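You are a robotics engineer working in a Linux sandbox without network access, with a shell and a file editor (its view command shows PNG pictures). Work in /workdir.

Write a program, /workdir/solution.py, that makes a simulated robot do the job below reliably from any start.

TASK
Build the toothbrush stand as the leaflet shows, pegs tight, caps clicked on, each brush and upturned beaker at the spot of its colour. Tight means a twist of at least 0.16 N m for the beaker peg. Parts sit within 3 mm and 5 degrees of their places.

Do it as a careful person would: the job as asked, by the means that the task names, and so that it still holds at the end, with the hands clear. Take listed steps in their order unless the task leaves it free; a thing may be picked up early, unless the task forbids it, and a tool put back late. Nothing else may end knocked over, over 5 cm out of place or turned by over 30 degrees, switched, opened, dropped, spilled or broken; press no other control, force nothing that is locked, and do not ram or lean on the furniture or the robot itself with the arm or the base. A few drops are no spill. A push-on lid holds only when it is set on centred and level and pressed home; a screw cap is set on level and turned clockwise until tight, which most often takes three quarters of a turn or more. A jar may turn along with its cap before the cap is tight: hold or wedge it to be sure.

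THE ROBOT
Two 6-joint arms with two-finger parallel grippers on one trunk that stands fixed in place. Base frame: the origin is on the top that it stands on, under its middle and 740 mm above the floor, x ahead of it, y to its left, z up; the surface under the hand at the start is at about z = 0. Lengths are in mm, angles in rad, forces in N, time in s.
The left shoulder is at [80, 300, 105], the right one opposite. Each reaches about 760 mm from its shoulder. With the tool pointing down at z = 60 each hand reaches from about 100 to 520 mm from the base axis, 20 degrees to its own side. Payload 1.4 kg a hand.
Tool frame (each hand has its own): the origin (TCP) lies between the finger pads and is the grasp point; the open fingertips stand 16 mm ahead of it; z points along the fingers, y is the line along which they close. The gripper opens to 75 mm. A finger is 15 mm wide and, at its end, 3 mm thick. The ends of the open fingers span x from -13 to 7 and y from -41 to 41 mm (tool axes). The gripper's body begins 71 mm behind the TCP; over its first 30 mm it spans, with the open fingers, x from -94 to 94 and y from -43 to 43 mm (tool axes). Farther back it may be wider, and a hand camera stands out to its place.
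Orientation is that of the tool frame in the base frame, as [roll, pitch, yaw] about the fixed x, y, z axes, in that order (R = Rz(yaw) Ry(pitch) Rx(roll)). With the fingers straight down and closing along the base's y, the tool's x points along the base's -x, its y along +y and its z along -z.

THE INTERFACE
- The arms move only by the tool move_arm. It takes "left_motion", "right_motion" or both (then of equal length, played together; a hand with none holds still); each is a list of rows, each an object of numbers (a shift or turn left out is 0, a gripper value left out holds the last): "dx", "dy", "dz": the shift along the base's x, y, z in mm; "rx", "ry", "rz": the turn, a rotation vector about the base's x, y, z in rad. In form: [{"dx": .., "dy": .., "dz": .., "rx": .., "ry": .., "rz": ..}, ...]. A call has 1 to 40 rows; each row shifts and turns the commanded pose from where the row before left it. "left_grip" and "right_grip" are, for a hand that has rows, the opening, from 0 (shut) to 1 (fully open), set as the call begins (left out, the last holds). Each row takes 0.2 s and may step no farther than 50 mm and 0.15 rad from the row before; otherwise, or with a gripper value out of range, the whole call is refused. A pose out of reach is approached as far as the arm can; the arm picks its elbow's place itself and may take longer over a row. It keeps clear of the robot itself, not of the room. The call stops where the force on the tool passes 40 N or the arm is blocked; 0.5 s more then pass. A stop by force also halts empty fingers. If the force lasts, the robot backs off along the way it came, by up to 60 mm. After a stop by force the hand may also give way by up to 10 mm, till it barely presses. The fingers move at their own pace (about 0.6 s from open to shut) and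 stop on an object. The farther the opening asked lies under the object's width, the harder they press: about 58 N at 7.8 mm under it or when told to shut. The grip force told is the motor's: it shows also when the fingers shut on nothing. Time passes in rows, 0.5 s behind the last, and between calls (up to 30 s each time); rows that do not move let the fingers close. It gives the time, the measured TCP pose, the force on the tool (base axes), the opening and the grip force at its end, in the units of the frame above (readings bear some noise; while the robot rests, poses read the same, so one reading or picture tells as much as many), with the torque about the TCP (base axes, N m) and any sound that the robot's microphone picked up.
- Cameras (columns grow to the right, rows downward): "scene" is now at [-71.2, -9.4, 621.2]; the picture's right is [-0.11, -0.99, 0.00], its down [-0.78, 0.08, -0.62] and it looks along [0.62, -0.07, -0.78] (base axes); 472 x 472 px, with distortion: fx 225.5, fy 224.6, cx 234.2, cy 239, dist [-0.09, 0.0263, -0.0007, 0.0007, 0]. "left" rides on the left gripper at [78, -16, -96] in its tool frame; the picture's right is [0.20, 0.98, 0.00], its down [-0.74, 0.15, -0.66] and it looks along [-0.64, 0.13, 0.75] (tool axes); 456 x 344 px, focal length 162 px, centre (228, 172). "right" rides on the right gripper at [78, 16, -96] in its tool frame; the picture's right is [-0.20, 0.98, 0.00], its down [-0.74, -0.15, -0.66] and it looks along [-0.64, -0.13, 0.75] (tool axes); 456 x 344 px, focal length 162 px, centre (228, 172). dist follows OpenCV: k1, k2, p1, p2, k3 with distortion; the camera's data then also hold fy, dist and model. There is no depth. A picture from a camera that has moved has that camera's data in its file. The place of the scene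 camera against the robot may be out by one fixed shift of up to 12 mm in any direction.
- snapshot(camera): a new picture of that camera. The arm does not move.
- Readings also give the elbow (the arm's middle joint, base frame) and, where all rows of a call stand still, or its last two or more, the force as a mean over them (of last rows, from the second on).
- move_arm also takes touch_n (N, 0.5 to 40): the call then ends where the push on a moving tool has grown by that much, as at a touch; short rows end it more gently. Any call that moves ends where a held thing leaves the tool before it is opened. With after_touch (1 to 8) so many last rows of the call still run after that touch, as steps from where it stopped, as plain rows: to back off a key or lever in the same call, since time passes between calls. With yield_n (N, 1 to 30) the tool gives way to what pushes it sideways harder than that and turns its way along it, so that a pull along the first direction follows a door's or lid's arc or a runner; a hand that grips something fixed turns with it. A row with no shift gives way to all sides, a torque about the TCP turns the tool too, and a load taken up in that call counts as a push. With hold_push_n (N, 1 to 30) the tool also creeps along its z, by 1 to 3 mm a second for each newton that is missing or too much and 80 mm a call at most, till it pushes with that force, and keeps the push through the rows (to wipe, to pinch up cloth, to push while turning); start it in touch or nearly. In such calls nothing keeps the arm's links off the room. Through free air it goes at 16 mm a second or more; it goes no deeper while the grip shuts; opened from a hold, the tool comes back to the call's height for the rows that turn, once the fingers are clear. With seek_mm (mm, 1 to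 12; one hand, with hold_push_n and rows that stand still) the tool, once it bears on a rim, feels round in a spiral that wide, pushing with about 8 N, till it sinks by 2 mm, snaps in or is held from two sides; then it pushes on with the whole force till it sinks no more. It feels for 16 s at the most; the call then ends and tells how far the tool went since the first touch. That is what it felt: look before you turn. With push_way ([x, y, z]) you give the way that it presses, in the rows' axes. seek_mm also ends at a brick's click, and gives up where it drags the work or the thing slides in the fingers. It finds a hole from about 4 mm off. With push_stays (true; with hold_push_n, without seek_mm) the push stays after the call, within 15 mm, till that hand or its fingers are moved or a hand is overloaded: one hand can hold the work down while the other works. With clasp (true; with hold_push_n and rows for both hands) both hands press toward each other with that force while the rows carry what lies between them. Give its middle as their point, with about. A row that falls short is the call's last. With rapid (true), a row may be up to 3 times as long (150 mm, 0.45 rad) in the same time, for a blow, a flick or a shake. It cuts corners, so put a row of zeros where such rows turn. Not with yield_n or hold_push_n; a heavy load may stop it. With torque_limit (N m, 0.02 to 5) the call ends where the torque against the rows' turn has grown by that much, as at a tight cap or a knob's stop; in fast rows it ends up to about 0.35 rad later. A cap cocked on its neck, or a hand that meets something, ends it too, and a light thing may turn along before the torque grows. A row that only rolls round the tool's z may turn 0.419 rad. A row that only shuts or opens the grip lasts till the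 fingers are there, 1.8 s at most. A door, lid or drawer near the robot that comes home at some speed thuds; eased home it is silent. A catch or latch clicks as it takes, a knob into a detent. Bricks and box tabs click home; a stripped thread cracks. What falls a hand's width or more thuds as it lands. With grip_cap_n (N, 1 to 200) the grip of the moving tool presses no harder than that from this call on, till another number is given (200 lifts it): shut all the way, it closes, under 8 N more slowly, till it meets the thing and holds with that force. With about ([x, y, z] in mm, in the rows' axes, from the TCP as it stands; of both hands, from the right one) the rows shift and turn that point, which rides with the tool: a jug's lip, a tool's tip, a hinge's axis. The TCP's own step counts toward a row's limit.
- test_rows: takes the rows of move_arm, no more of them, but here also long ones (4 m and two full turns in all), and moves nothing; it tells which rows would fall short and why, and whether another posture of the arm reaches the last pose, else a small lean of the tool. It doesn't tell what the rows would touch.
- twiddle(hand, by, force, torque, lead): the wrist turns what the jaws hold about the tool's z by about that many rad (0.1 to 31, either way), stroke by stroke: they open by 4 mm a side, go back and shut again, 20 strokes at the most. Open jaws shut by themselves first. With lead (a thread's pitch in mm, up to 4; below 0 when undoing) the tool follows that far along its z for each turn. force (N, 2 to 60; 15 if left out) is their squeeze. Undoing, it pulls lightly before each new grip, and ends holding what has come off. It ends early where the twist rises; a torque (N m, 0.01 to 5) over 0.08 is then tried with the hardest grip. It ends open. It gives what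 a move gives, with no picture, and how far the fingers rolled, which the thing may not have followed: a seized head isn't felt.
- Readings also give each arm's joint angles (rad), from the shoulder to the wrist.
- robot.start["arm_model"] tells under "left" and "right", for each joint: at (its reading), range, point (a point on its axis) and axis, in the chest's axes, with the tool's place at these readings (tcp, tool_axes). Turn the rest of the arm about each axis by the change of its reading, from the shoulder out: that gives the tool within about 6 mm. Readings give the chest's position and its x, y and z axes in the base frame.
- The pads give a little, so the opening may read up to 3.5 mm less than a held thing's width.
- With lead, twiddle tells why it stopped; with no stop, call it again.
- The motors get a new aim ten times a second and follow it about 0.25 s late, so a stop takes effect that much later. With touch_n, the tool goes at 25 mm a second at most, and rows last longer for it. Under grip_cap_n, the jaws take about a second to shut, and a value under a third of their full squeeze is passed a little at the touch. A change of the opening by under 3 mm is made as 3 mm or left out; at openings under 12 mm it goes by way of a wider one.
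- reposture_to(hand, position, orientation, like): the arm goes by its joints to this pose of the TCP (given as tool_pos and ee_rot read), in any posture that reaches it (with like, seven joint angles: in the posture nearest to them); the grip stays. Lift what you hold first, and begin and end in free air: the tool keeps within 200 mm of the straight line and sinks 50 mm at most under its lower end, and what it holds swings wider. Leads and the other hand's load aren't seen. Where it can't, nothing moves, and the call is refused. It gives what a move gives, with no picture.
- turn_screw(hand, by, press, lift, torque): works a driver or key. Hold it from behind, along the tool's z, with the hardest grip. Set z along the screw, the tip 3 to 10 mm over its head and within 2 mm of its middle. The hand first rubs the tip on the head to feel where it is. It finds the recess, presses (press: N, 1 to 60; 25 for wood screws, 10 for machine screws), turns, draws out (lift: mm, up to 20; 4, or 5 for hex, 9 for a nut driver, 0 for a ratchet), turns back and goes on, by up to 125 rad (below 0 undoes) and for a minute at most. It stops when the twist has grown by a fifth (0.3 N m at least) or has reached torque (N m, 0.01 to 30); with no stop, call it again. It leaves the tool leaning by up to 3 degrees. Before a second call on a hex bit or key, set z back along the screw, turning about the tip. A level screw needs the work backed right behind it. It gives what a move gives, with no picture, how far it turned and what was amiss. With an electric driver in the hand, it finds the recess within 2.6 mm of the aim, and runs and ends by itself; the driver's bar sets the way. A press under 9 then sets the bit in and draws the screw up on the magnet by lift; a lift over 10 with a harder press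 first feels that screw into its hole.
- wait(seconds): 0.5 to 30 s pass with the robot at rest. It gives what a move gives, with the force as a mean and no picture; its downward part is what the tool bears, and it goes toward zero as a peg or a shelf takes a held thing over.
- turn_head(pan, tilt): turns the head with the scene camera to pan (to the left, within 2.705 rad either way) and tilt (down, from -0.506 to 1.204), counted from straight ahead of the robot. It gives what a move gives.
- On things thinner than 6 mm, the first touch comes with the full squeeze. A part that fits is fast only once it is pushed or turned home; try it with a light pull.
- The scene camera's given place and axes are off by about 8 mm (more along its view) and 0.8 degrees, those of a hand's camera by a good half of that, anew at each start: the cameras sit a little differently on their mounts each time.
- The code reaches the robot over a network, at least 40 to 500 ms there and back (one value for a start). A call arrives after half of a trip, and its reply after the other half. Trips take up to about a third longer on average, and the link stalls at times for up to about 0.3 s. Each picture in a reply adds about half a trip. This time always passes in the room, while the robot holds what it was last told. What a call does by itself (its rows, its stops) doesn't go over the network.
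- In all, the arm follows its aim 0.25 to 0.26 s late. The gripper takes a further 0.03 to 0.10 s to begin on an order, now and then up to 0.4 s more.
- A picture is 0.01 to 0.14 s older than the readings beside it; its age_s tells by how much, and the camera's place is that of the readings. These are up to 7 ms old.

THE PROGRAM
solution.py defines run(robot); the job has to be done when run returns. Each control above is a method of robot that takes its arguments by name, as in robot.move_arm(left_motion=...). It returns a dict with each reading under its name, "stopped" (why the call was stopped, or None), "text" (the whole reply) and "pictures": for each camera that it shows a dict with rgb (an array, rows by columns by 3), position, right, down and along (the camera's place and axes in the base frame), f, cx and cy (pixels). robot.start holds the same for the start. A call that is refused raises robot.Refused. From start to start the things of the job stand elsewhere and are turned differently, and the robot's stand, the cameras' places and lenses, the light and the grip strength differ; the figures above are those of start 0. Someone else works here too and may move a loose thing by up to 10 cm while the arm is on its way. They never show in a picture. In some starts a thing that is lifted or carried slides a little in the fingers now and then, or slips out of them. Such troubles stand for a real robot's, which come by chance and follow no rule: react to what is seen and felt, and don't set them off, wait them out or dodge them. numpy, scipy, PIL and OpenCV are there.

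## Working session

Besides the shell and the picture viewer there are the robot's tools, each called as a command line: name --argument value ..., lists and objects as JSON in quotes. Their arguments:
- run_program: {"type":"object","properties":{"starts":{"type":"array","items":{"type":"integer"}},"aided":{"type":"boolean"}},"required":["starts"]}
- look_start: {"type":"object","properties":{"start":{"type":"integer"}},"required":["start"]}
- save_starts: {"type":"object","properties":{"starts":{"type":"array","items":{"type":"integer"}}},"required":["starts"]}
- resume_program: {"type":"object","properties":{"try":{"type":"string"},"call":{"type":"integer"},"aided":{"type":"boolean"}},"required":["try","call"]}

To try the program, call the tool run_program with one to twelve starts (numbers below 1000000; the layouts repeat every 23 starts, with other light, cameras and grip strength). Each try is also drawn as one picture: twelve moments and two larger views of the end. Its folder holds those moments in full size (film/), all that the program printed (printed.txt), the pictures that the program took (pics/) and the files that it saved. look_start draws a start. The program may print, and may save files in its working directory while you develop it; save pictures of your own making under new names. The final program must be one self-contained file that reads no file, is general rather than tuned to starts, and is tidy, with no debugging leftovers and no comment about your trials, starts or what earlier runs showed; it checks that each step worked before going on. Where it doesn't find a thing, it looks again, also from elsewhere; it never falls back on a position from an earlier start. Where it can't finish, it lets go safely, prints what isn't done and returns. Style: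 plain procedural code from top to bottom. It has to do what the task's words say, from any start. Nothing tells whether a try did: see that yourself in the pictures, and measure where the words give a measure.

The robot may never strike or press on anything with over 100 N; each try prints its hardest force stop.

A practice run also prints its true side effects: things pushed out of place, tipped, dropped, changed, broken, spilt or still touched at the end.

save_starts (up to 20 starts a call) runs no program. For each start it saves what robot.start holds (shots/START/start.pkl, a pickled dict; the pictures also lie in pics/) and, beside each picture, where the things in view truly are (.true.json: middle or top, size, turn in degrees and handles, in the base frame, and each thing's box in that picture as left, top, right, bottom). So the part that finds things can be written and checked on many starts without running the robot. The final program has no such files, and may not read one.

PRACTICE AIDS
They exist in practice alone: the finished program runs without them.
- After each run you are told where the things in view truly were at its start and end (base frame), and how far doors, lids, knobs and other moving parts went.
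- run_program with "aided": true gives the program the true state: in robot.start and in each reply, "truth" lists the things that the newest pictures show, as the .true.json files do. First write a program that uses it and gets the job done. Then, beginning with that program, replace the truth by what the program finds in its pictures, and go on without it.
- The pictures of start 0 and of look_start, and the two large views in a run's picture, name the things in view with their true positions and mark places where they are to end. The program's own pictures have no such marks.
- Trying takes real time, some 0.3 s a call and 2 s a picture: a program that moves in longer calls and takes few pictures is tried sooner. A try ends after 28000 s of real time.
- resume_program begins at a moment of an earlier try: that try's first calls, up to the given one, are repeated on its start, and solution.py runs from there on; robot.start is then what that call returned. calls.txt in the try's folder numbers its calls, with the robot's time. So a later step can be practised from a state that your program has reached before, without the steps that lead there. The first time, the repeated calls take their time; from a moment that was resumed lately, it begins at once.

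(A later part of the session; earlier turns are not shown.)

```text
move cap dark left tilt 30 cost 8.3 [ 250. -147.  113.] t=364
clicked True -0.4
move peg white left tilt 68 cost 15.0 [150. -50.   0.] t=416
move peg white left tilt 0 cost 8.5 [251.  85.  21.] t=467
move peg white left tilt 90 cost 21.7 [137. 126.  14.] t=640
move peg white left tilt 68 cost 15.3 [  90. -110.    0.] t=688
Setback: the fingers did not close on the peg
move peg white left tilt 75 cost 16.4 [  90. -110.    0.] t=715
Setback: the fingers did not close on the peg
move peg white left tilt 75 cost 16.5 [  90. -110.    0.] t=740
Setback: the fingers did not close on the peg
move peg white left tilt 60 cost 17.2 [  90. -110.    0.] t=764
move peg white right tilt 0 cost 8.5 [ 250. -206.   20.] t=798
move beaker green right tilt -30 cost 8.0 [250.  85.  33.] t=991
placed beaker green [ 1.  -0.6 -0. ] 0.011 yaw -1.05 q 0.93 t=1058
move beaker orange right tilt -22 cost 9.3 [ 250. -206.   32.] t=1065
placed beaker orange [-0.4  0.2 -0.1] 0.009 yaw 1.05 q 0.93 t=1127
move brush red right tilt 68 cost 10.9 [250.  -7.  18.] t=1134
placed brush red [-0.1 -0.3 -0.2] 0.006 yaw -0.07 q 0.92 t=1208
move brush yellow right tilt 68 cost 9.4 [250. -43.  18.] t=1214
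placed brush yellow [-1.5 -0.5 -0.5] 0.001 yaw -0.07 q 0.92 t=1278
move brush dark right tilt 30 cost 7.7 [ 250. -115.   17.] t=1283
placed brush dark [-1.4  0.8 -0. ] 0.001 yaw -0.02 q 0.95 t=1344
move brush pink right tilt 68 cost 11.3 [250. -79.  18.] t=1352
placed brush pink [-0.3 -0.4 -0.3] 0.016 yaw -0.00 q 0.87 t=1441
placed beaker green [ 0.4 -0.7  0.6] 0.007 yaw -1.09 q 0.50 t=1473
placed beaker orange [0.4 0.7 0.7] 0.022 yaw 1.05 q 0.97 t=1473
placed brush red [-0.4 -0.6 -1.7] 0.004 yaw 0.01 q 0.79 t=1473
placed brush yellow [-1.5 -0.3 -2. ] 0.004 yaw -0.09 q 0.96 t=1473
placed brush pink [-0.3 -0.4 -0.3] 0.016 yaw -0.00 q 0.87 t=1473
placed brush dark [-1.9  0.4 -1.8] 0.011 yaw 0.02 q 0.84 t=1473
The stand is built.
END t=1479 cpu=184

start 118: the program ran to its end; ended at 1412 s after 680 calls; force stops 0; side effects: none; picture: runs/034_start118/film.png
truly, at the start (base frame, mm): drip dish middle [416.0, 31.0, 10.0], turned -21.0 degrees; brush bridge middle [433.0, -171.0, 6.0], turned 114.0 degrees; bamboo post middle [378.0, 243.0, 65.0], turned -90.0 degrees; bamboo post middle [378.0, 187.0, 65.0], turned -90.0 degrees; green beaker middle [230.0, -504.0, 43.0], turned 167.0 degrees; orange beaker middle [121.0, -169.0, 43.0], turned 175.0 degrees; red toothbrush middle [365.0, -355.0, 97.0], turned -90.0 degrees; yellow toothbrush middle [366.0, -431.0, 97.0], turned -110.0 degrees; pink toothbrush middle [365.0, -315.0, 97.0], turned -90.0 degrees; black toothbrush middle [365.0, -395.0, 97.0], turned -90.0 degrees; post cap middle [159.0, 152.0, 9.0], turned -36.0 degrees; beaker peg middle [276.0, 324.0, 16.0], turned -22.0 degrees; post cap middle [272.0, 191.0, 9.0], turned 90.0 degrees; beaker peg middle [447.0, 283.0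, 16.0], turned 96.0 degrees; mouthwash bottle middle [703.0, 470.0, 107.0], turned -95.0 degrees; lid middle [703.0, 470.0, 202.0], turned -95.0 degrees
truly, at the end (base frame, mm): drip dish middle [258.0, -60.0, 24.0], turned -90.0 degrees; brush bridge middle [258.0, -60.0, 106.0], turned -90.0 degrees; bamboo post middle [258.0, -146.0, 65.0], turned 179.0 degrees; bamboo post middle [258.0, 26.0, 65.0], turned -90.0 degrees; green beaker middle [259.0, 85.0, 76.0], turned -48.0 degrees; orange beaker middle [255.0, -205.0, 76.0], turned -142.0 degrees; red toothbrush middle [254.0, -5.0, 110.0], turned -89.0 degrees; yellow toothbrush middle [254.0, -43.0, 110.0], turned -86.0 degrees; pink toothbrush middle [254.0, -78.0, 110.0], turned -91.0 degrees; black toothbrush middle [253.0, -114.0, 110.0], turned -90.0 degrees; post cap middle [258.0, -146.0, 121.0], turned -13.0 degrees; post cap middle [258.0, 26.0, 121.0], turned -34.0 degrees
truly, parts that move: shower gel bottle flip lid turns from 0 (shut) to 150 (open) degrees: -0 at the start, -0 to -0 on the way, -0 at the end
 -0.3 -0.4] 0.001 yaw -0.00 q 0.97 t=232
move cap dark right tilt 0 cost 7.4 [ 252. -148.  112.] t=232
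clicked True -1.5
move cap dark left tilt -7 cost 7.4 [254.  24. 113.] t=280
clicked True -2.5
move peg white left tilt -52 cost 15.9 [210. 220.   0.] t=320
move peg white left tilt 0 cost 8.6 [254.  84.  21.] t=367
move peg white left tilt 82 cost 21.0 [197. 169.  14.] t=529
move peg white left tilt 68 cost 14.8 [ 420. -200.    0.] t=572
move peg white right tilt 0 cost 8.3 [ 250. -207.   23.] t=601
move beaker green right tilt 22 cost 7.7 [254.  84.  33.] t=786
placed beaker green [ 0.9 -0.   0.4] 0.002 yaw -0.26 q 0.97 t=841
move beaker orange right tilt 7 cost 7.7 [ 251. -207.   32.] t=847
placed beaker orange [-1.2  0.1  0.4] 0.015 yaw 0.00 q 0.98 t=900
move brush red right tilt 68 cost 10.9 [253.  -7.  18.] t=906
placed brush red [-1.9  0.1 -0.3] 0.010 yaw -0.02 q 0.92 t=987
move brush yellow right tilt 68 cost 9.5 [253. -44.  17.] t=993
placed brush yellow [-2.3 -2.7 -0.2] 0.043 yaw -0.12 q 0.96 t=1059
placed brush yellow [-2.3 -2.7 -0.2] 0.043 yaw -0.13 q 0.91 t=1076
Setback: the brush does not sit right
move brush yellow right tilt 68 cost 11.5 [253. -43.  17.] t=1076
placed brush yellow [-2.1 -2.9 -0.2] 0.039 yaw 0.05 q 0.97 t=1119
placed brush yellow [-1.9 -2.8 -0.2] 0.038 yaw 0.07 q 0.94 t=1137
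Setback: the brush does not sit right
move brush yellow right tilt 68 cost 12.2 [253. -43.  17.] t=1137
placed brush yellow [-2.4 -1.6 -0.5] 0.031 yaw -0.07 q 0.86 t=1182
placed brush yellow [-2.1 -1.6 -0.5] 0.031 yaw -0.05 q 0.92 t=1198
Setback: the brush does not sit right
move brush yellow right tilt 60 cost 12.8 [253. -43.  17.] t=1198
placed brush yellow [-1.1 -0.1 -0.2] 0.003 yaw -0.02 q 0.94 t=1234
move brush dark right tilt 30 cost 7.8 [ 253. -115.   17.] t=1240
placed brush dark [-2.5  1.3  0. ] 0.015 yaw 0.01 q 0.89 t=1296
move brush pink right tilt 75 cost 12.1 [253. -79.  17.] t=1303
placed brush pink [-0.8  0.1 -0.4] 0.010 yaw -0.03 q 0.92 t=1376
placed beaker green [ 1.2 -0.2  0.6] 0.012 yaw -0.28 q 0.88 t=1404
placed beaker orange [-2.1  0.6  0.9] 0.004 yaw -0.04 q 0.98 t=1404
placed beaker orange [-1.9  0.5  0.9] 0.008 yaw -0.04 q 0.92 t=1408
placed brush red [-0.8  0.8 -1.7] 0.010 yaw -0.04 q 0.89 t=1408
placed brush yellow [-0.9 -1.2 -1.7] 0.012 yaw -0.05 q 0.85 t=1408
placed brush pink [-0.3 -0.5 -0.6] 0.009 yaw -0.09 q 0.75 t=1408
placed brush dark [-1.1 -0.5 -1.4] 0.007 yaw -0.01 q 0.89 t=1408
The stand is built.
END t=1412 cpu=196

start 119: the program ran to its end; ended at 1510 s after 741 calls; force stops 0; side effects: none; picture: runs/034_start119/film.png
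truly, at the start (base frame, mm): drip dish middle [472.0, 175.0, 10.0], turned 97.0 degrees; brush bridge middle [154.0, -294.0, 6.0], turned -95.0 degrees; bamboo post middle [378.0, 243.0, 65.0], turned -90.0 degrees; bamboo post middle [378.0, 187.0, 65.0], turned -90.0 degrees; green beaker middle [248.0, -439.0, 43.0], turned 159.0 degrees; orange beaker middle [269.0, -347.0, 43.0], turned -136.0 degrees; red toothbrush middle [365.0, -355.0, 97.0], turned -90.0 degrees; yellow toothbrush middle [362.0, -434.0, 96.0], turned -106.0 degrees; pink toothbrush middle [365.0, -315.0, 97.0], turned -90.0 degrees; black toothbrush middle [365.0, -395.0, 97.0], turned -90.0 degrees; post cap middle [351.0, 55.0, 9.0], turned 62.0 degrees; beaker peg middle [271.0, 399.0, 16.0], turned -99.0 degrees; post cap middle [93.0, 178.0, 9.0], turned 59.0 degrees; beaker peg middle [392.0, 308.0, 16.0], turned -21.0 degrees; mouthwash bottle middle [703.0, 470.0, 107.0], turned -95.0 degrees; lid middle [703.0, 470.0, 202.0], turned -95.0 degrees
truly, at the end (base frame, mm): drip dish middle [258.0, -59.0, 24.0], turned 90.0 degrees; brush bridge middle [258.0, -60.0, 106.0], turned -90.0 degrees; bamboo post middle [258.0, -146.0, 65.0], turned 180.0 degrees; bamboo post middle [258.0, 26.0, 65.0], turned -90.0 degrees; green beaker middle [260.0, 85.0, 76.0], turned 57.0 degrees; orange beaker middle [259.0, -205.0, 76.0], turned -128.0 degrees; red toothbrush middle [253.0, -6.0, 110.0], turned -89.0 degrees; yellow toothbrush middle [253.0, -42.0, 110.0], turned -87.0 degrees; pink toothbrush middle [254.0, -77.0, 110.0], turned -92.0 degrees; black toothbrush middle [254.0, -113.0, 110.0], turned -91.0 degrees; post cap middle [258.0, -146.0, 121.0], turned 2.0 degrees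; post cap middle [258.0, 26.0, 121.0], turned 158.0 degrees
truly, parts that move: shower gel bottle flip lid turns from 0 (shut) to 150 (open) degrees: -0 at the start, -0 to -0 on the way, -0 at the end
t 0 cost 7.5 [ 263. -144.  113.] t=371
clicked True -1.9
move cap dark right tilt 45 cost 15.0 [150.  40.   0.] t=412
Setback: the fingers did not close on the cap
move cap dark left tilt -30 cost 15.1 [150. 100.   0.] t=448
move cap dark left tilt 0 cost 7.3 [263.  28. 112.] t=493
clicked True -2.7
move peg white left tilt -45 cost 15.2 [ 30. 130.   0.] t=529
move peg white left tilt 0 cost 8.7 [264.  88.  20.] t=578
move peg white left tilt 60 cost 14.4 [150. -50.   0.] t=741
move peg white right tilt 0 cost 8.2 [ 263. -203.   20.] t=787
move beaker green right tilt -15 cost 7.5 [263.  88.  33.] t=962
placed beaker green [1.  0.1 0. ] 0.008 yaw 1.04 q 0.92 t=1031
move beaker orange right tilt -30 cost 7.5 [ 263. -203.   32.] t=1031
placed beaker orange [-0.3  0.2 -0.1] 0.021 yaw -2.10 q 0.91 t=1098
move brush red right tilt 68 cost 10.5 [264.  -4.  18.] t=1105
placed brush red [-1.5 -0.5 -0.2] 0.002 yaw -0.03 q 0.93 t=1171
move brush yellow right tilt 68 cost 9.2 [263. -40.  18.] t=1177
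placed brush yellow [-2.2  0.1 -0.5] 0.009 yaw -0.07 q 0.96 t=1241
move brush dark right tilt 30 cost 7.7 [ 263. -112.   18.] t=1246
placed brush dark [ 1.5  2.4 -0.1] 0.045 yaw 0.01 q 0.90 t=1304
placed brush dark [ 1.7  2.5 -0.1] 0.044 yaw 0.03 q 0.77 t=1315
Setback: the brush does not sit right
move brush dark right tilt 45 cost 10.2 [ 263. -112.   17.] t=1315
placed brush dark [-1.5  0.1 -0.1] 0.003 yaw -0.04 q 0.90 t=1353
move brush pink right tilt 68 cost 10.8 [263. -76.  17.] t=1359
placed brush pink [-1.3  0.2 -0.3] 0.009 yaw -0.10 q 0.89 t=1420
placed beaker green [ 2.  -0.1  0.8] 0.007 yaw 1.03 q 0.80 t=1447
placed beaker orange [ 1.4 -0.1  0.8] 0.002 yaw -2.06 q 0.97 t=1447
placed brush red [-1.3  0.4 -1.4] 0.010 yaw -0.00 q 0.73 t=1447
placed brush yellow [-0.6 -0.2 -1.5] 0.010 yaw -0.12 q 0.74 t=1447
placed brush yellow [-0.7  0.2 -1.5] 0.012 yaw -0.12 q 0.71 t=1450
Setback: the brush does not sit right
move brush yellow left tilt 68 cost 15.8 [263. -40.  17.] t=1450
placed brush yellow [-1.3  0.  -0.1] 0.007 yaw -0.03 q 0.84 t=1486
placed beaker green [ 2.  -0.1  0.8] 0.006 yaw 1.09 q 0.89 t=1506
placed beaker orange [ 1.4 -0.4  0.7] 0.010 yaw -2.14 q 0.97 t=1506
placed brush red [-1.2  0.2 -1.4] 0.011 yaw -0.03 q 0.74 t=1506
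placed brush yellow [-1.2  0.1 -0.1] 0.010 yaw -0.05 q 0.64 t=1506
placed brush pink [-0.8  0.  -1.3] 0.006 yaw -0.06 q 0.64 t=1506
placed brush dark [-1.   0.7 -1.2] 0.005 yaw -0.02 q 0.94 t=1506
The stand is built.
END t=1510 cpu=217

start 120: the program ran to its end; ended at 1731 s after 791 calls; force stops 0; side effects: none; picture: runs/034_start120/film.png
truly, at the start (base frame, mm): drip dish middle [417.0, 32.0, 10.0], turned -165.0 degrees; brush bridge middle [90.0, -80.0, 6.0], turned 88.0 degrees; bamboo post middle [378.0, 243.0, 65.0], turned -90.0 degrees; bamboo post middle [378.0, 187.0, 65.0], turned -90.0 degrees; green beaker middle [220.0, -451.0, 43.0], turned 92.0 degrees; orange beaker middle [198.0, -353.0, 43.0], turned -29.0 degrees; red toothbrush middle [365.0, -355.0, 97.0], turned -90.0 degrees; yellow toothbrush middle [365.0, -435.0, 97.0], turned -90.0 degrees; pink toothbrush middle [365.0, -315.0, 97.0], turned -90.0 degrees; black toothbrush middle [365.0, -395.0, 97.0], turned -90.0 degrees; post cap middle [262.0, 165.0, 9.0], turned -92.0 degrees; beaker peg middle [356.0, 429.0, 16.0], turned -55.0 degrees; post cap middle [189.0, 199.0, 9.0], turned -101.0 degrees; beaker peg middle [467.0, 313.0, 16.0], turned 83.0 degrees; mouthwash bottle middle [703.0, 470.0, 107.0], turned -95.0 degrees; lid middle [703.0, 470.0, 202.0], turned -95.0 degrees
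truly, at the end (base frame, mm): drip dish middle [258.0, -61.0, 24.0], turned 90.0 degrees; brush bridge middle [258.0, -61.0, 106.0], turned 90.0 degrees; bamboo post middle [258.0, 25.0, 65.0], turned -180.0 degrees; bamboo post middle [258.0, -147.0, 65.0], turned -90.0 degrees; green beaker middle [257.0, 84.0, 76.0], turned -108.0 degrees; orange beaker middle [258.0, -206.0, 76.0], turned -53.0 degrees; red toothbrush middle [253.0, -6.0, 110.0], turned -89.0 degrees; yellow toothbrush middle [254.0, -42.0, 110.0], turned -91.0 degrees; pink toothbrush middle [255.0, -79.0, 110.0], turned -92.0 degrees; black toothbrush middle [253.0, -114.0, 110.0], turned -91.0 degrees; post cap middle [258.0, -147.0, 121.0], turned -143.0 degrees; post cap middle [258.0, 25.0, 121.0], turned -156.0 degrees
truly, parts that move: shower gel bottle flip lid turns from 0 (shut) to 150 (open) degrees: -0 at the start, -0 to -0 on the way, -0 at the end
.1 -0.6 -0.1] 0.007 yaw -0.00 q 0.97 t=119
move post wood left tilt 0 cost 5.7 [256.  23.   7.] t=119
Setback: the post does not go in
Setback: the post does not go in
move post wood left tilt 0 cost 5.7 [256.  23.   7.] t=403
placed post wood [ 0.1 -0.1  0. ] 0.009 yaw -1.59 q 0.95 t=445
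move post wood left tilt 22 cost 5.9 [ 256. -149.    7.] t=445
Setback: the post does not go in
placed post wood [ 0.2 -0.2 -0.1] 0.005 yaw -0.03 q 0.94 t=608
move bridge wood left tilt 7 cost 7.2 [256. -63. 101.] t=608
placed bridge wood [-0.3  0.5 -0.6] 0.001 yaw -3.14 q 0.98 t=641
move cap dark left tilt 0 cost 7.4 [256.  23. 113.] t=641
clicked True -2.9
move cap dark right tilt -15 cost 7.9 [ 256. -149.  113.] t=692
moved cap [260. 163.   9.] [328. 219.   9.]
Setback: the cap lies elsewhere than thought
move cap dark left tilt 30 cost 7.9 [ 256. -149.  113.] t=709
clicked True -0.3
move peg white left tilt 60 cost 14.8 [150. -20.   0.] t=753
move peg white right tilt 0 cost 8.3 [ 257. -208.   20.] t=809
moved peg [152. -23.  48.] [151. -25.  47.]
Setback: the peg lies elsewhere than thought
move peg white right tilt 0 cost 8.4 [ 257. -208.   20.] t=829
move peg white left tilt 60 cost 14.9 [150. -20.   0.] t=1006
move peg white left tilt 0 cost 8.5 [256.  82.  21.] t=1061
move beaker green right tilt 22 cost 7.7 [256.  82.  33.] t=1236
placed beaker green [-0.6 -0.6  0.4] 0.005 yaw -1.31 q 0.97 t=1304
move beaker orange right tilt -30 cost 7.4 [ 257. -209.   32.] t=1312
placed beaker orange [-1.6  0.9  0.1] 0.023 yaw 1.05 q 0.99 t=1374
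move brush red right tilt 68 cost 10.3 [256. -10.  18.] t=1382
placed brush red [-1.3  1.2 -0.3] 0.003 yaw -0.04 q 0.94 t=1454
move brush yellow right tilt 68 cost 9.3 [256. -46.  18.] t=1461
placed brush yellow [-1.7 -1.  -0.4] 0.021 yaw -0.06 q 0.93 t=1535
move brush dark right tilt 30 cost 7.7 [ 256. -118.   18.] t=1541
placed brush dark [-1.   0.6 -0. ] 0.002 yaw -0.03 q 0.92 t=1621
move brush pink right tilt 68 cost 9.8 [257. -82.  17.] t=1629
placed brush pink [ 0.3  0.1 -0.5] 0.013 yaw -0.05 q 0.90 t=1698
placed beaker green [-0.3 -1.   0.7] 0.006 yaw -1.34 q 0.97 t=1726
placed beaker orange [0.6 0.4 0.7] 0.014 yaw 1.07 q 0.97 t=1726
placed brush red [-0.7  1.7 -1.9] 0.008 yaw -0.02 q 0.94 t=1726
placed brush yellow [-0.4 -0.1 -1.7] 0.008 yaw -0.09 q 0.80 t=1726
placed brush pink [-0.1 -0.4 -0.5] 0.012 yaw -0.06 q 0.84 t=1726
placed brush dark [-0.9  0.9 -1.4] 0.008 yaw -0.04 q 0.93 t=1726
The stand is built.
END t=1731 cpu=169

start 121: the program ran to its end; ended at 1671 s after 773 calls; force stops 0; side effects: none; picture: runs/034_start121/film.png
truly, at the start (base frame, mm): drip dish middle [119.0, -61.0, 10.0], turned -117.0 degrees; brush bridge middle [347.0, -109.0, 6.0], turned -90.0 degrees; bamboo post middle [378.0, 243.0, 65.0], turned -90.0 degrees; bamboo post middle [378.0, 187.0, 65.0], turned -90.0 degrees; green beaker middle [207.0, -531.0, 43.0], turned 66.0 degrees; orange beaker middle [151.0, -224.0, 43.0], turned 27.0 degrees; red toothbrush middle [365.0, -355.0, 97.0], turned -90.0 degrees; yellow toothbrush middle [362.0, -435.0, 96.0], turned -106.0 degrees; pink toothbrush middle [365.0, -315.0, 97.0], turned -90.0 degrees; black toothbrush middle [362.0, -397.0, 96.0], turned -105.0 degrees; post cap middle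 [172.0, 104.0, 9.0], turned 157.0 degrees; beaker peg middle [264.0, 248.0, 16.0], turned 0.0 degrees; post cap middle [215.0, 169.0, 9.0], turned -82.0 degrees; beaker peg middle [169.0, 369.0, 16.0], turned 132.0 degrees; mouthwash bottle middle [703.0, 470.0, 107.0], turned -95.0 degrees; leaflet middle [518.0, -68.0, 133.0], turned -86.0 degrees
truly, at the end (base frame, mm): drip dish middle [258.0, -61.0, 24.0], turned -90.0 degrees; brush bridge middle [258.0, -60.0, 106.0], turned -90.0 degrees; bamboo post middle [258.0, -146.0, 65.0], turned 180.0 degrees; bamboo post middle [258.0, 26.0, 65.0], turned -90.0 degrees; green beaker middle [257.0, 86.0, 76.0], turned -89.0 degrees; orange beaker middle [258.0, -204.0, 76.0], turned -164.0 degrees; red toothbrush middle [253.0, -5.0, 110.0], turned -90.0 degrees; yellow toothbrush middle [253.0, -43.0, 110.0], turned -91.0 degrees; pink toothbrush middle [253.0, -79.0, 110.0], turned -89.0 degrees; black toothbrush middle [254.0, -115.0, 110.0], turned -90.0 degrees; post cap middle [258.0, -146.0, 121.0], turned -11.0 degrees; post cap middle [258.0, 26.0, 121.0], turned -132.0 degrees
truly, parts that move: shower gel bottle flip lid turns from 0 (shut) to 150 (open) degrees: -0 at the start, -0 to -0 on the way, -0 at the end
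back 521.9519829344017
mirage peg [152. 374.  16.]
move dish white right tilt -7 cost 7.5 [243. -59.  14.] t=82
placed dish white [-0.3  0.6  0.1] 0.006 yaw 0.00 q 0.94 t=130
move post wood left tilt 0 cost 5.7 [242.  27.   7.] t=130
placed post wood [-0.1 -0.4 -0.1] 0.003 yaw -0.02 q 0.98 t=176
move post wood left tilt 22 cost 5.9 [ 243. -145.    7.] t=176
placed post wood [-0.1  0.1  0. ] 0.003 yaw -1.56 q 1.00 t=227
move bridge wood left tilt 15 cost 7.1 [243. -60. 100.] t=227
placed bridge wood [-0.7  2.   1.6] 0.021 yaw 0.00 q 0.98 t=268
move cap dark left tilt 0 cost 7.4 [244.  27. 112.] t=268
clicked True -2.3
move cap dark right tilt 0 cost 7.7 [ 243. -146.  112.] t=310
Setback: the cap does not go in
Setback: the cap does not go in
move cap dark right tilt 0 cost 7.8 [ 242. -145.  112.] t=626
clicked True -3.7
move peg white left tilt -98 cost 21.4 [300. 213.  14.] t=676
move peg white left tilt -60 cost 15.1 [270. 310.   0.] t=723
move peg white left tilt 0 cost 8.5 [242.  86.  21.] t=758
move peg white left tilt 52 cost 15.1 [120. -20.   0.] t=937
move peg white right tilt 0 cost 8.4 [ 243. -205.   20.] t=995
move beaker green right tilt -22 cost 7.6 [243.  86.  33.] t=1189
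placed beaker green [-1.1  1.2 -0. ] 0.011 yaw -1.04 q 0.83 t=1253
move beaker orange right tilt -22 cost 8.1 [ 243. -205.   32.] t=1253
placed beaker orange [0.  0.8 0.5] 0.012 yaw 1.05 q 0.96 t=1312
move brush red right tilt 60 cost 11.5 [243.  -6.  17.] t=1320
placed brush red [-1.2  0.8 -0.2] 0.005 yaw -0.05 q 0.95 t=1391
move brush yellow right tilt 68 cost 9.3 [243. -42.  17.] t=1396
placed brush yellow [-1.7  0.4 -0.5] 0.017 yaw -0.01 q 0.83 t=1467
move brush dark right tilt 30 cost 7.7 [ 243. -114.   17.] t=1474
placed brush dark [-0.7 -0.2 -0.1] 0.006 yaw -0.03 q 0.95 t=1546
move brush pink right tilt 75 cost 11.4 [243. -78.  17.] t=1553
moved brush [240. -77. 107.] [239. -76. 107.]
placed brush pink [-1.4 -0.3 -0.3] 0.002 yaw -0.05 q 0.88 t=1639
placed beaker green [-0.2  0.6  0.5] 0.006 yaw -1.02 q 0.91 t=1666
placed beaker orange [0.4 1.3 0.7] 0.006 yaw 1.02 q 0.93 t=1666
placed brush red [-1.3  0.9 -1.7] 0.006 yaw -0.01 q 0.90 t=1666
placed brush yellow [-1.6 -0.6 -1.9] 0.005 yaw -0.07 q 0.85 t=1666
placed brush pink [-1.4 -0.6 -0.4] 0.006 yaw -0.04 q 0.81 t=1666
placed brush dark [-0.3 -0.6 -1. ] 0.008 yaw -0.02 q 1.00 t=1666
The stand is built.
END t=1671 cpu=202
```

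```bash
cd /workdir; awk '/^move cap/{n++} n==1' runs/034_start110/log.txt | cut -c1-150 | head -75
```

```text
move cap dark left tilt 0 cost 7.4 [253.  21. 112.] t=352
#173  look left foot8/2 peg8/2 cap10/1
#175    shifted foot [-1.52  0.39  1.62 -0.    0.    0.01]
  look left foot9/1 peg8/1 cap10/1
    reach [1.3 1.3 0.4]
    gap 19.6 60.1
#179  look left foot9/1 peg8/1 cap10/1 cap10/1
    held [ 1.054  0.113  0.911  0.004 -0.002  0.   ] 19.6
#181    shifted foot [ 1.72  1.8   0.47  0.07 -0.01 -0.  ]
    shifted bridge [-0.13 -4.6  -1.5   0.02 -0.01 -0.  ]
  look left foot9/3 leaf10/1 brid9/3 hold9/1 post10/1 dish9/2 beak9/1 cap10/1 cap10/0
    held [ 0.943  0.172  1.145  0.006 -0.002  0.   ] 19.6
#183  look left foot7/3 leaf10/0 brid9/2 hold9/0 post!6/1 post8/0 dish9/1 beak9/1 cap10/0 cap10/0
    held [ 0.879  0.196  1.246  0.007 -0.001  0.   ] 19.6
    peck [ 0.9  0.9  7.6  2.9 -3.2 -2.1] [ 1. -3.  7.] t=390
    rub [ 0.7  0.2  7.5 -0.5 -3.2 -1.2] [ 0. -2.  2.] t=392
    peck [ 1.1  0.7  8.   0.7  2.  -4. ] [ 0. -0.  2.] t=397
    rub [-2.4 -1.5  7.2 -2.8 14.4 -5.1] [ 0. -3.  2.] t=399
#190  look left foot7/2 leaf10/1 brid9/2 hold9/0 post!6/2 post8/1 dish9/1 beak9/0 cap10/0 cap8/0
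    held [ 0.891  0.218  1.266  0.008 -0.     0.   ] 19.6
    peck [-0.5  2.   7.2  1.6 -1.1 -6.9] [ 1. -2.  5.] t=405
    rub [-0.7  1.3  7.3 -1.8  1.1 -2.6] [ 2. -3.  4.] t=408
    peck [ 1.1 -0.5  7.5  0.8 -5.3 -2.2] [-1. -0.  3.] t=412
    rub [ 0.9 -0.4  7.4  1.6 -2.2 -5.9] [-1. -0.  2.] t=415
#197  look left foot7/2 leaf10/1 brid9/2 hold9/0 post!5/1 post9/1 dish9/1 beak9/0 cap10/0 cap8/0
    held [0.918 0.238 1.257 0.009 0.001 0.   ] 19.6
    peck [ 1.4  1.9  7.3  3.9 -2.8 -4.9] [ 1. -3.  6.] t=421
    rub [ 1.3  0.9  7.2  2.1 -1.7 -5.8] [-0. -0.  2.] t=423
    peck [-1.1 -0.4  7.9  1.8 -0.4 -4. ] [-1. -0.  1.] t=428
    rub [-4.9 -0.3  7.3  0.1 14.5 -0.3] [ 2. -2.  3.] t=430
#204  look left foot7/2 leaf10/1 brid9/2 hold9/0 post!5/2 post8/1 dish9/1 beak9/0 cap10/0 cap8/0
    held [0.939 0.267 1.238 0.01  0.001 0.001] 19.6
    peck [ 2.  -0.6  7.2  5.6 -2.3 -6.1] [-1. -1.  4.] t=436
    rub [ 1.5 -1.3  7.   0.5  2.2  4.2] [ 2. -4.  5.] t=439
    peck [-1.9  2.9  8.   0.5  7.  -3.9] [-0. -1.  2.] t=445
    rub [-2.8  2.7  7.2  0.2 12.1 -1.1] [ 0. -1.  3.] t=447
#212  look left foot7/3 leaf10/1 brid9/2 hold9/0 post!5/1 post8/0 dish9/1 beak9/0 cap10/0 cap9/0
    held [0.937 0.278 1.23  0.011 0.003 0.001] 19.6
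    peck [-2.2 -2.7  7.9  3.8  5.7 -2.5] [-1.  0.  1.] t=453
    rub [-2.7 -2.2  6.4  1.7  8.2 -6.2] [ 0. -1.  3.] t=456
    peck [ 1.   2.1  9.  -3.2  6.8 -0.2] [ 0. -0.  2.] t=462
    rub [ 0.   1.6  7.   0.8  9.6 -3. ] [ 2. -2.  4.] t=464
#221  look left foot7/2 leaf10/1 brid9/2 hold9/0 post!4/1 post8/1 dish9/1 beak9/0 cap10/0 cap8/0
    held [0.928 0.278 1.239 0.01  0.003 0.001] 19.6
    peck [-3.7  1.7  6.9 -0.4  8.7 -6.4] [ 0. -1.  3.] t=472
    rub [-3.6  2.1  7.1  0.7  7.3 -2.2] [ 2. -3.  4.] t=474
    peck [ 1.9 -2.6  7.   2.4 -0.3 -3.6] [ 0. -0.  3.] t=479
    rub [ 1.2 -2.4  7.   1.9  1.2  3.1] [ 2. -2.  4.] t=481
#228  look left foot7/2 leaf10/1 brid9/1 hold9/0 post!5/1 post8/0 dish9/1 beak9/0 cap10/0 cap8/0
    held [0.934 0.293 1.241 0.011 0.003 0.001] 19.6
    peck [ 0.3  4.1  7.2  3.5 -1.9 -1.3] [ 1. -4.  7.] t=487
    rub [ 0.2  3.4  7.3  2.2  6.1 -1.3] [ 0. -2.  3.] t=490
    peck [-2.2 -1.2  6.7 -1.2  1.3 -5.2] [ 0. -2.  5.] t=494
    rub [-1.7 -1.7  6.9  1.   2.2 -7.3] [ 0. -1.  2.] t=497
#235  look left foot7/2 leaf10/1 brid9/1 hold8/0 post!5/2 post9/1 dish9/1 beak9/0 cap10/0 cap9/0
    held [0.901 0.297 1.275 0.011 0.002 0.001] 19.6
    peck [ 3.7 -0.2  7.   1.2 -7.1 -3.3] [ 1. -4.  6.] t=503
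    rub [ 3.7 -0.6  6.9  1.   6.4  0.3] [ 0. -1.  2.] t=505
    peck [-2.9  3.5  6.6  0.7  6.1 -1.3] [ 0. -2.  2.] t=511
    rub [-2.5  3.8  6.7  4.3  5.4 -4.8] [-0.  2.  1.] t=514
Setback: the cap does not go in
== checkpoint 243 t=517 cpu=44
#244  look scene foot7/1 leaf9/2 rack10/0 brid8/0 hold8/1 brus7/0 brus6/1 brus10/0 brus9/1 dish9/1 beak10/0 beak10/1 peg!7/0
#246  look left foot7/2 leaf9/1 brid9/1 hold9/0 post!4/0 post8/1 dish9/1 beak9/0 cap10/0 cap10/0
    held [ 0.848  0.313  1.309  0.012 -0.     0.001] 19.6
#248  look left foot7/2 leaf10/1 brid9/1 hold9/0 post!5/1 post8/0 dish9/1 beak9/0 cap10/0 cap9/0
    held [0.859 0.329 1.307 0.013 0.001 0.001] 19.6
    peck [-0.4  1.   6.4  2.1  2.8 -0.8] [1. 0. 2.] t=528
    rub [-0.5  0.4  6.5  0.8  9.   2.1] [-0. -1.  4.] t=530
    peck [ 0.6 -1.1  6.5  3.5  0.4 -3.1] [ 0. -2.  4.] t=537
    rub [ 0.3 -0.6  6.6  0.2  4.  -0.2] [ 2. -2.  6.] t=539
#257  look left foot7/2 leaf10/1 brid9/1 hold9/0 post!4/1 post8/0 dish9/1 beak9/0 cap10/0 cap8/0
    held [0.868 0.34  1.298 0.013 0.001 0.001] 19.6
    peck [ 0.4  2.1  6.5 -0.6  0.4 -5.9] [-1. -1.  3.] t=547
    rub [ 0.3  1.8  6.6 -1.9  2.1 -2.6] [ 1. -2.  5.] t=549
```

```bash
cd /workdir; awk '/^move post/{n++} n==1' runs/034_start120/log.txt | cut -c1-130 | head -56; echo; awk '/^move cap/{n++} n==2' runs/034_start121/log.txt | cut -c1-130 | head -50
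```

```text
move post wood left tilt 0 cost 5.7 [256.  23.   7.] t=119
#61  look left foot8/1 leaf!5/0 brid9/1 hold9/2 post9/0 post9/1 dish10/0 peg9/1 cap8/0
#63  look left foot9/1 leaf!4/0 brid9/1 hold8/2 post10/0 post10/1 dish10/0 peg9/0 cap10/1
    reach [1.4 0.1 0.9]
    gap 17.5 58.0
#67  look left foot8/1 leaf!5/0 brid9/0 hold8/1 post10/0 post10/1 dish10/0 peg9/1 cap9/0
    held [0.94  0.032 0.604 0.003 0.003 0.005] 17.5
#69  look left foot10/1 leaf10/0 brid8/0 hold!4/0 post8/0 dish10/0
    held [0.982 0.013 0.77  0.004 0.005 0.006] 17.5
#71  look left foot10/0 leaf10/0 brid8/0 hold!4/0 post8/2 dish10/0
    held [ 1.044 -0.025  0.885  0.004  0.012  0.006] 17.5
    peck [-0.  -0.6 11.   0.1  3.  -0.6] [ 1. -2.  7.] t=148
    rub [ 0.6 -1.  11.4  4.2 -3.6 -8.3] [-0.  0.  2.] t=150
    peck [ 0.5 -0.6 10.9 -1.2  7.6 -1.3] [ 1. -2.  7.] t=154
    rub [ 0.6 -0.5 11.1  3.3  1.4 -6.2] [ 2. -4.  5.] t=156
#78  look left foot10/1 leaf10/0 brid8/0 hold!5/0 post8/1 dish10/0
    held [ 1.041 -0.05   0.925  0.005  0.015  0.004] 17.5
    peck [-0.5  0.3 11.6 -0.7  7.5 -2. ] [ 1. -2.  7.] t=161
    rub [-0.8  1.1 11.8  2.8  1.1 -0.9] [ 1. -2.  5.] t=164
    peck [ 0.4 -1.  10.8 -1.5  5.   1.7] [ 1. -4.  5.] t=168
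    rub [ 0.8 -1.4 10.9 -0.4 -0.  -1.5] [ 2. -4.  6.] t=170
#86  look left foot10/1 leaf10/0 brid8/0 hold!4/0 post8/0
    held [ 1.092 -0.057  0.952  0.006  0.017  0.011] 17.5
    peck [ 0.5  1.  11.7 -2.7  4.6  0.7] [ 1. -2.  6.] t=176
    rub [ 0.4  1.5 12.2  1.6 -4.3  0.7] [ 1. -3.  6.] t=179
    peck [ 0.1 -0.5 10.7 -2.3 -0.6  3. ] [ 0. -3.  5.] t=183
    rub [ 0.7 -2.  11.  -1.1 -4.  -1.2] [ 2. -1.  3.] t=185
#93  look left foot10/0 leaf10/0 brid8/0 hold!5/0 post8/1 dish10/0
    held [ 1.081 -0.056  1.097  0.006  0.021  0.016] 17.5
    peck [ 1.1 -0.8 11.3 -1.4  2.8  0.2] [ 0. -1.  6.] t=190
    rub [ 1.3 -0.8 11.5 -1.1  0.6 -0.6] [ 1. -2.  5.] t=192
    peck [-0.9  1.5 11.4  0.9 -0.7  0. ] [ 0. -1.  7.] t=196
    rub [-0.7  1.5 11.8  1.2 -1.2 -0.7] [ 2. -2.  6.] t=199
#100  look left foot10/0 leaf10/0 brid9/0 hold!5/0 post8/1 dish10/0
    held [ 1.082 -0.061  1.061  0.006  0.017  0.015] 17.5
    peck [-0.7 -1.2 10.4 -0.6  1.8  1.5] [ 1. -2.  6.] t=204
    rub [-1.  -0.6 10.5  4.7 -4.5  1.5] [-1.  1.  3.] t=206
    peck [ 1.5 -0.6 11.1 -4.5 -1.9 -2. ] [-0. -2.  7.] t=212
    rub [ 1.7 -0.3 11.6 -2.  -5.3 -2.2] [ 1. -1.  3.] t=214
#108  look left foot10/2 leaf10/0 brid8/1 hold!5/1 post8/1 dish10/0
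    held [ 1.06  -0.065  1.05   0.006  0.015  0.016] 17.5
    peck [-2.4  1.4 11.5  0.1  2.   1.8] [ 0. -2.  6.] t=219
    rub [-2.7  1.8 11.9  5.7 -2.1  3.8] [ 2. -2.  5.] t=221
    peck [ 0.9 -0.6 11.2  1.4  1.   2.3] [ 1. -2.  6.] t=226
    rub [ 1.7 -0.9 11.3  3.8 -0.3  5.4] [ 2. -4.  5.] t=228
#115  look left foot10/1 leaf10/0 brid8/0 hold!5/0 post8/1 dish10/0
    held [ 1.055 -0.068  1.073  0.007  0.013  0.02 ] 17.5
    peck [ 0.5  0.9 11.5 -2.6  7.1  2. ] [ 0. -3.  8.] t=233
    rub [ 0.3  1.4 11.7  1.8  0.8  5.1] [ 1. -2.  5.] t=235
    peck [-2.4 -0.1 11.7  4.6  3.6  0.7] [ 0. -2.  8.] t=239
    rub [-2.1 -0.7 11.9  8.7  0.6 -3.1] [ 0. -0.  4.] t=242
#122  look left foot10/0 leaf10/0 brid8/0 hold!5/0 post8/0 dish10/0
    held [ 1.1   -0.077  1.072  0.007  0.015  0.025] 17.5
    peck [ 1.8 -0.7 11.5 -0.   7.9  1.6] [ 0. -2.  7.] t=247
    rub [ 1.3  0.  11.9  4.3 -1.6 -2.8] [ 1. -1.  4.] t=249
    peck [-0.8  1.3 11.5  2.   2.3  0.9] [ 0. -2.  7.] t=253

move cap dark right tilt 0 cost 7.7 [ 243. -146.  112.] t=310
#166  look right foot9/1 hold9/0 post9/0 peg!5/0 cap10/1
#168  look right foot9/1 hold9/0 post10/0 peg7/0 cap10/1
    reach [ 0.3 -0.6  2. ]
    gap 19.9 55.1
#172  look right foot9/1 hold9/1 post9/1 peg8/0 cap9/1
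    held [ 0.364 -0.124  2.697 -0.001 -0.003  0.   ] 19.9
#174  look right foot9/2 leaf10/0 rack8/1 brid9/1 post8/0 brus8/0 dish9/1 beak!3/0 cap10/0
    held [ 0.255 -0.169  2.814 -0.003 -0.005  0.001] 19.9
#176  look right foot9/2 leaf10/0 rack9/1 brid9/1 post7/1 brus7/0 dish9/1 beak!2/0 cap8/0
    held [ 0.317 -0.195  2.84  -0.004 -0.005  0.   ] 19.9
    peck [-0.2  1.4  6.6  8.5  7.8 -5.5] [ 1. -0.  7.] t=348
    rub [-1.6  0.3  6.7 -0.7  6.3 -5.1] [ 0. -0.  3.] t=350
    peck [-0.6  1.3  6.9  8.4  6.  -5.6] [ 1. -0.  6.] t=356
    rub [-0.8  1.   6.8  3.7  6.8  0.3] [1. 1. 7.] t=358
#185  look right foot9/2 leaf10/0 rack10/0 brid9/1 post8/0 brus9/0 dish10/0 beak!2/0 cap9/0
    held [ 0.295 -0.206  2.874 -0.006 -0.005  0.   ] 19.9
    peck [-1.1  2.6  7.1 13.8  5.5 -5.1] [3. 2. 9.] t=364
    rub [-0.7  2.   7.1  0.1  6.4 -1.7] [ 2. -0.  4.] t=366
    peck [-2.2  0.2  7.2  7.8  7.1 -6.2] [2. 1. 7.] t=371
    rub [-2.1  0.   7.2  2.5  9.6 -4.9] [2. 0. 6.] t=373
#192  look right foot9/2 leaf10/0 rack10/0 brid9/1 post7/0 brus9/0 dish10/0 beak!3/0 cap8/0
    held [ 0.352 -0.225  2.866 -0.007 -0.006  0.   ] 19.9
    peck [ 1.   2.4  6.9 13.8  7.6 -0.5] [ 3.  2. 10.] t=378
    rub [ 1.   2.   6.9 -5.7  5.7 -0.8] [ 0. -0.  4.] t=380
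    peck [-2.2  1.2  7.2  8.8  4.7 -4.7] [3. 2. 8.] t=386
    rub [-1.2  1.4  7.1 -2.5  2.6 -0.9] [2. 2. 5.] t=388
#200    shifted foot [-1.26  0.14  0.54  0.03  0.    0.  ]
    shifted bridge [ 0.32  2.85 -0.34  0.   -0.01 -0.  ]
  look right foot10/1 leaf10/0 rack9/0 brid9/0 post8/1 brus8/1 dish9/1 beak!3/0 cap8/0
    held [ 0.367 -0.236  2.897 -0.008 -0.007  0.   ] 19.8
    peck [-0.8 -1.   6.9  7.9  8.8 -2.9] [2. 1. 6.] t=393
    rub [-2.  -1.   6.9  1.9  9.4  0.8] [2. 3. 7.] t=395
    peck [-0.5  2.9  6.9 11.4  4.  -5.6] [1. 0. 6.] t=401
    rub [-0.6  2.7  6.8 -0.7  5.7 -7.3] [0. 1. 6.] t=403
#209  look right foot9/2 leaf10/0 rack9/1 brid9/1 post9/1 brus8/0 dish9/0 beak!2/0 cap7/0
    held [ 0.384 -0.248  2.887 -0.009 -0.01   0.   ] 19.8
    peck [-3.2  0.2  6.8  9.1  6.  -0.9] [2. 2. 7.] t=410
    rub [-4.1  0.   6.9 -3.4  5.7 -8.3] [-0.  0.  4.] t=412
    peck [ 0.6 -0.7  6.7  7.4 13.3 -4.5] [3. 3. 8.] t=417
    rub [ 1.2 -0.1  6.8 -1.1 14.   0.7] [ 0. -0.  5.] t=420
#218  look right foot9/1 leaf10/0 rack9/0 brid9/1 post8/0 brus8/0 dish9/1 beak!3/0 cap9/0
    held [ 0.378 -0.258  2.907 -0.009 -0.011  0.   ] 19.8
    peck [-2.6  2.9  6.9 12.8  8.7 -1.5] [2. 0. 8.] t=426
    rub [-4.4  2.3  6.7 -1.6  5.2  4.2] [-1. -0.  5.] t=428
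    peck [-0.9 -2.5  6.7  9.3  9.8 -1.1] [1. 1. 6.] t=434
    rub [-3.  -3.3  6.5 -2.7  9.6 -4.1] [-1. -1.  4.] t=436
#227  look right foot9/2 leaf10/0 rack9/0 brid9/0 post9/0 brus9/0 dish9/0 beak!3/0 cap8/0
    held [ 0.396 -0.264  2.906 -0.009 -0.011  0.   ] 19.8
    peck [ 0.3  4.1  6.7 12.4  4.4 -2.7] [ 2. -0.  6.] t=443
```

```bash
cd /workdir/dev; python st.py 034_start110 181 183 sc=3 crop=70,0,390,220; cp ../v/st.png ../v/a.png; python st.py 034_start120 71 86 sc=3 crop=70,0,390,220; cp ../v/st.png ../v/b.png; python st.py 034_start121 176 200 sc=3 crop=70,0,390,220; cp ../v/st.png ../v/c.png
```

```text
    shifted foot [ 1.72  1.79  0.48  0.07 -0.01 -0.  ]
    shifted bridge [-0.18 -4.8  -1.61  0.03 -0.01 -0.  ]
  look left foot9/3 leaf10/1 brid9/3 hold9/1 post10/1 dish9/2 beak9/1 cap10/1 cap10/0
  look left foot7/3 leaf10/0 brid9/2 hold9/0 post!6/1 post8/0 dish9/1 beak9/1 cap10/0 cap10/0
  look left foot10/0 leaf10/0 brid8/0 hold!4/0 post8/2 dish10/0
  look left foot10/1 leaf10/0 brid8/0 hold!4/0 post8/0
  look right foot9/2 leaf10/0 rack9/0 brid9/1 post7/1 brus7/0 dish9/1 beak!2/0 cap8/0
    shifted foot [-1.26  0.14  0.51  0.03  0.    0.  ]
    shifted bridge [ 0.34  2.82 -0.31  0.   -0.01 -0.  ]
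  look right foot10/1 leaf10/0 rack9/0 brid9/0 post8/1 brus8/1 dish9/1 beak!2/0 cap8/0
```

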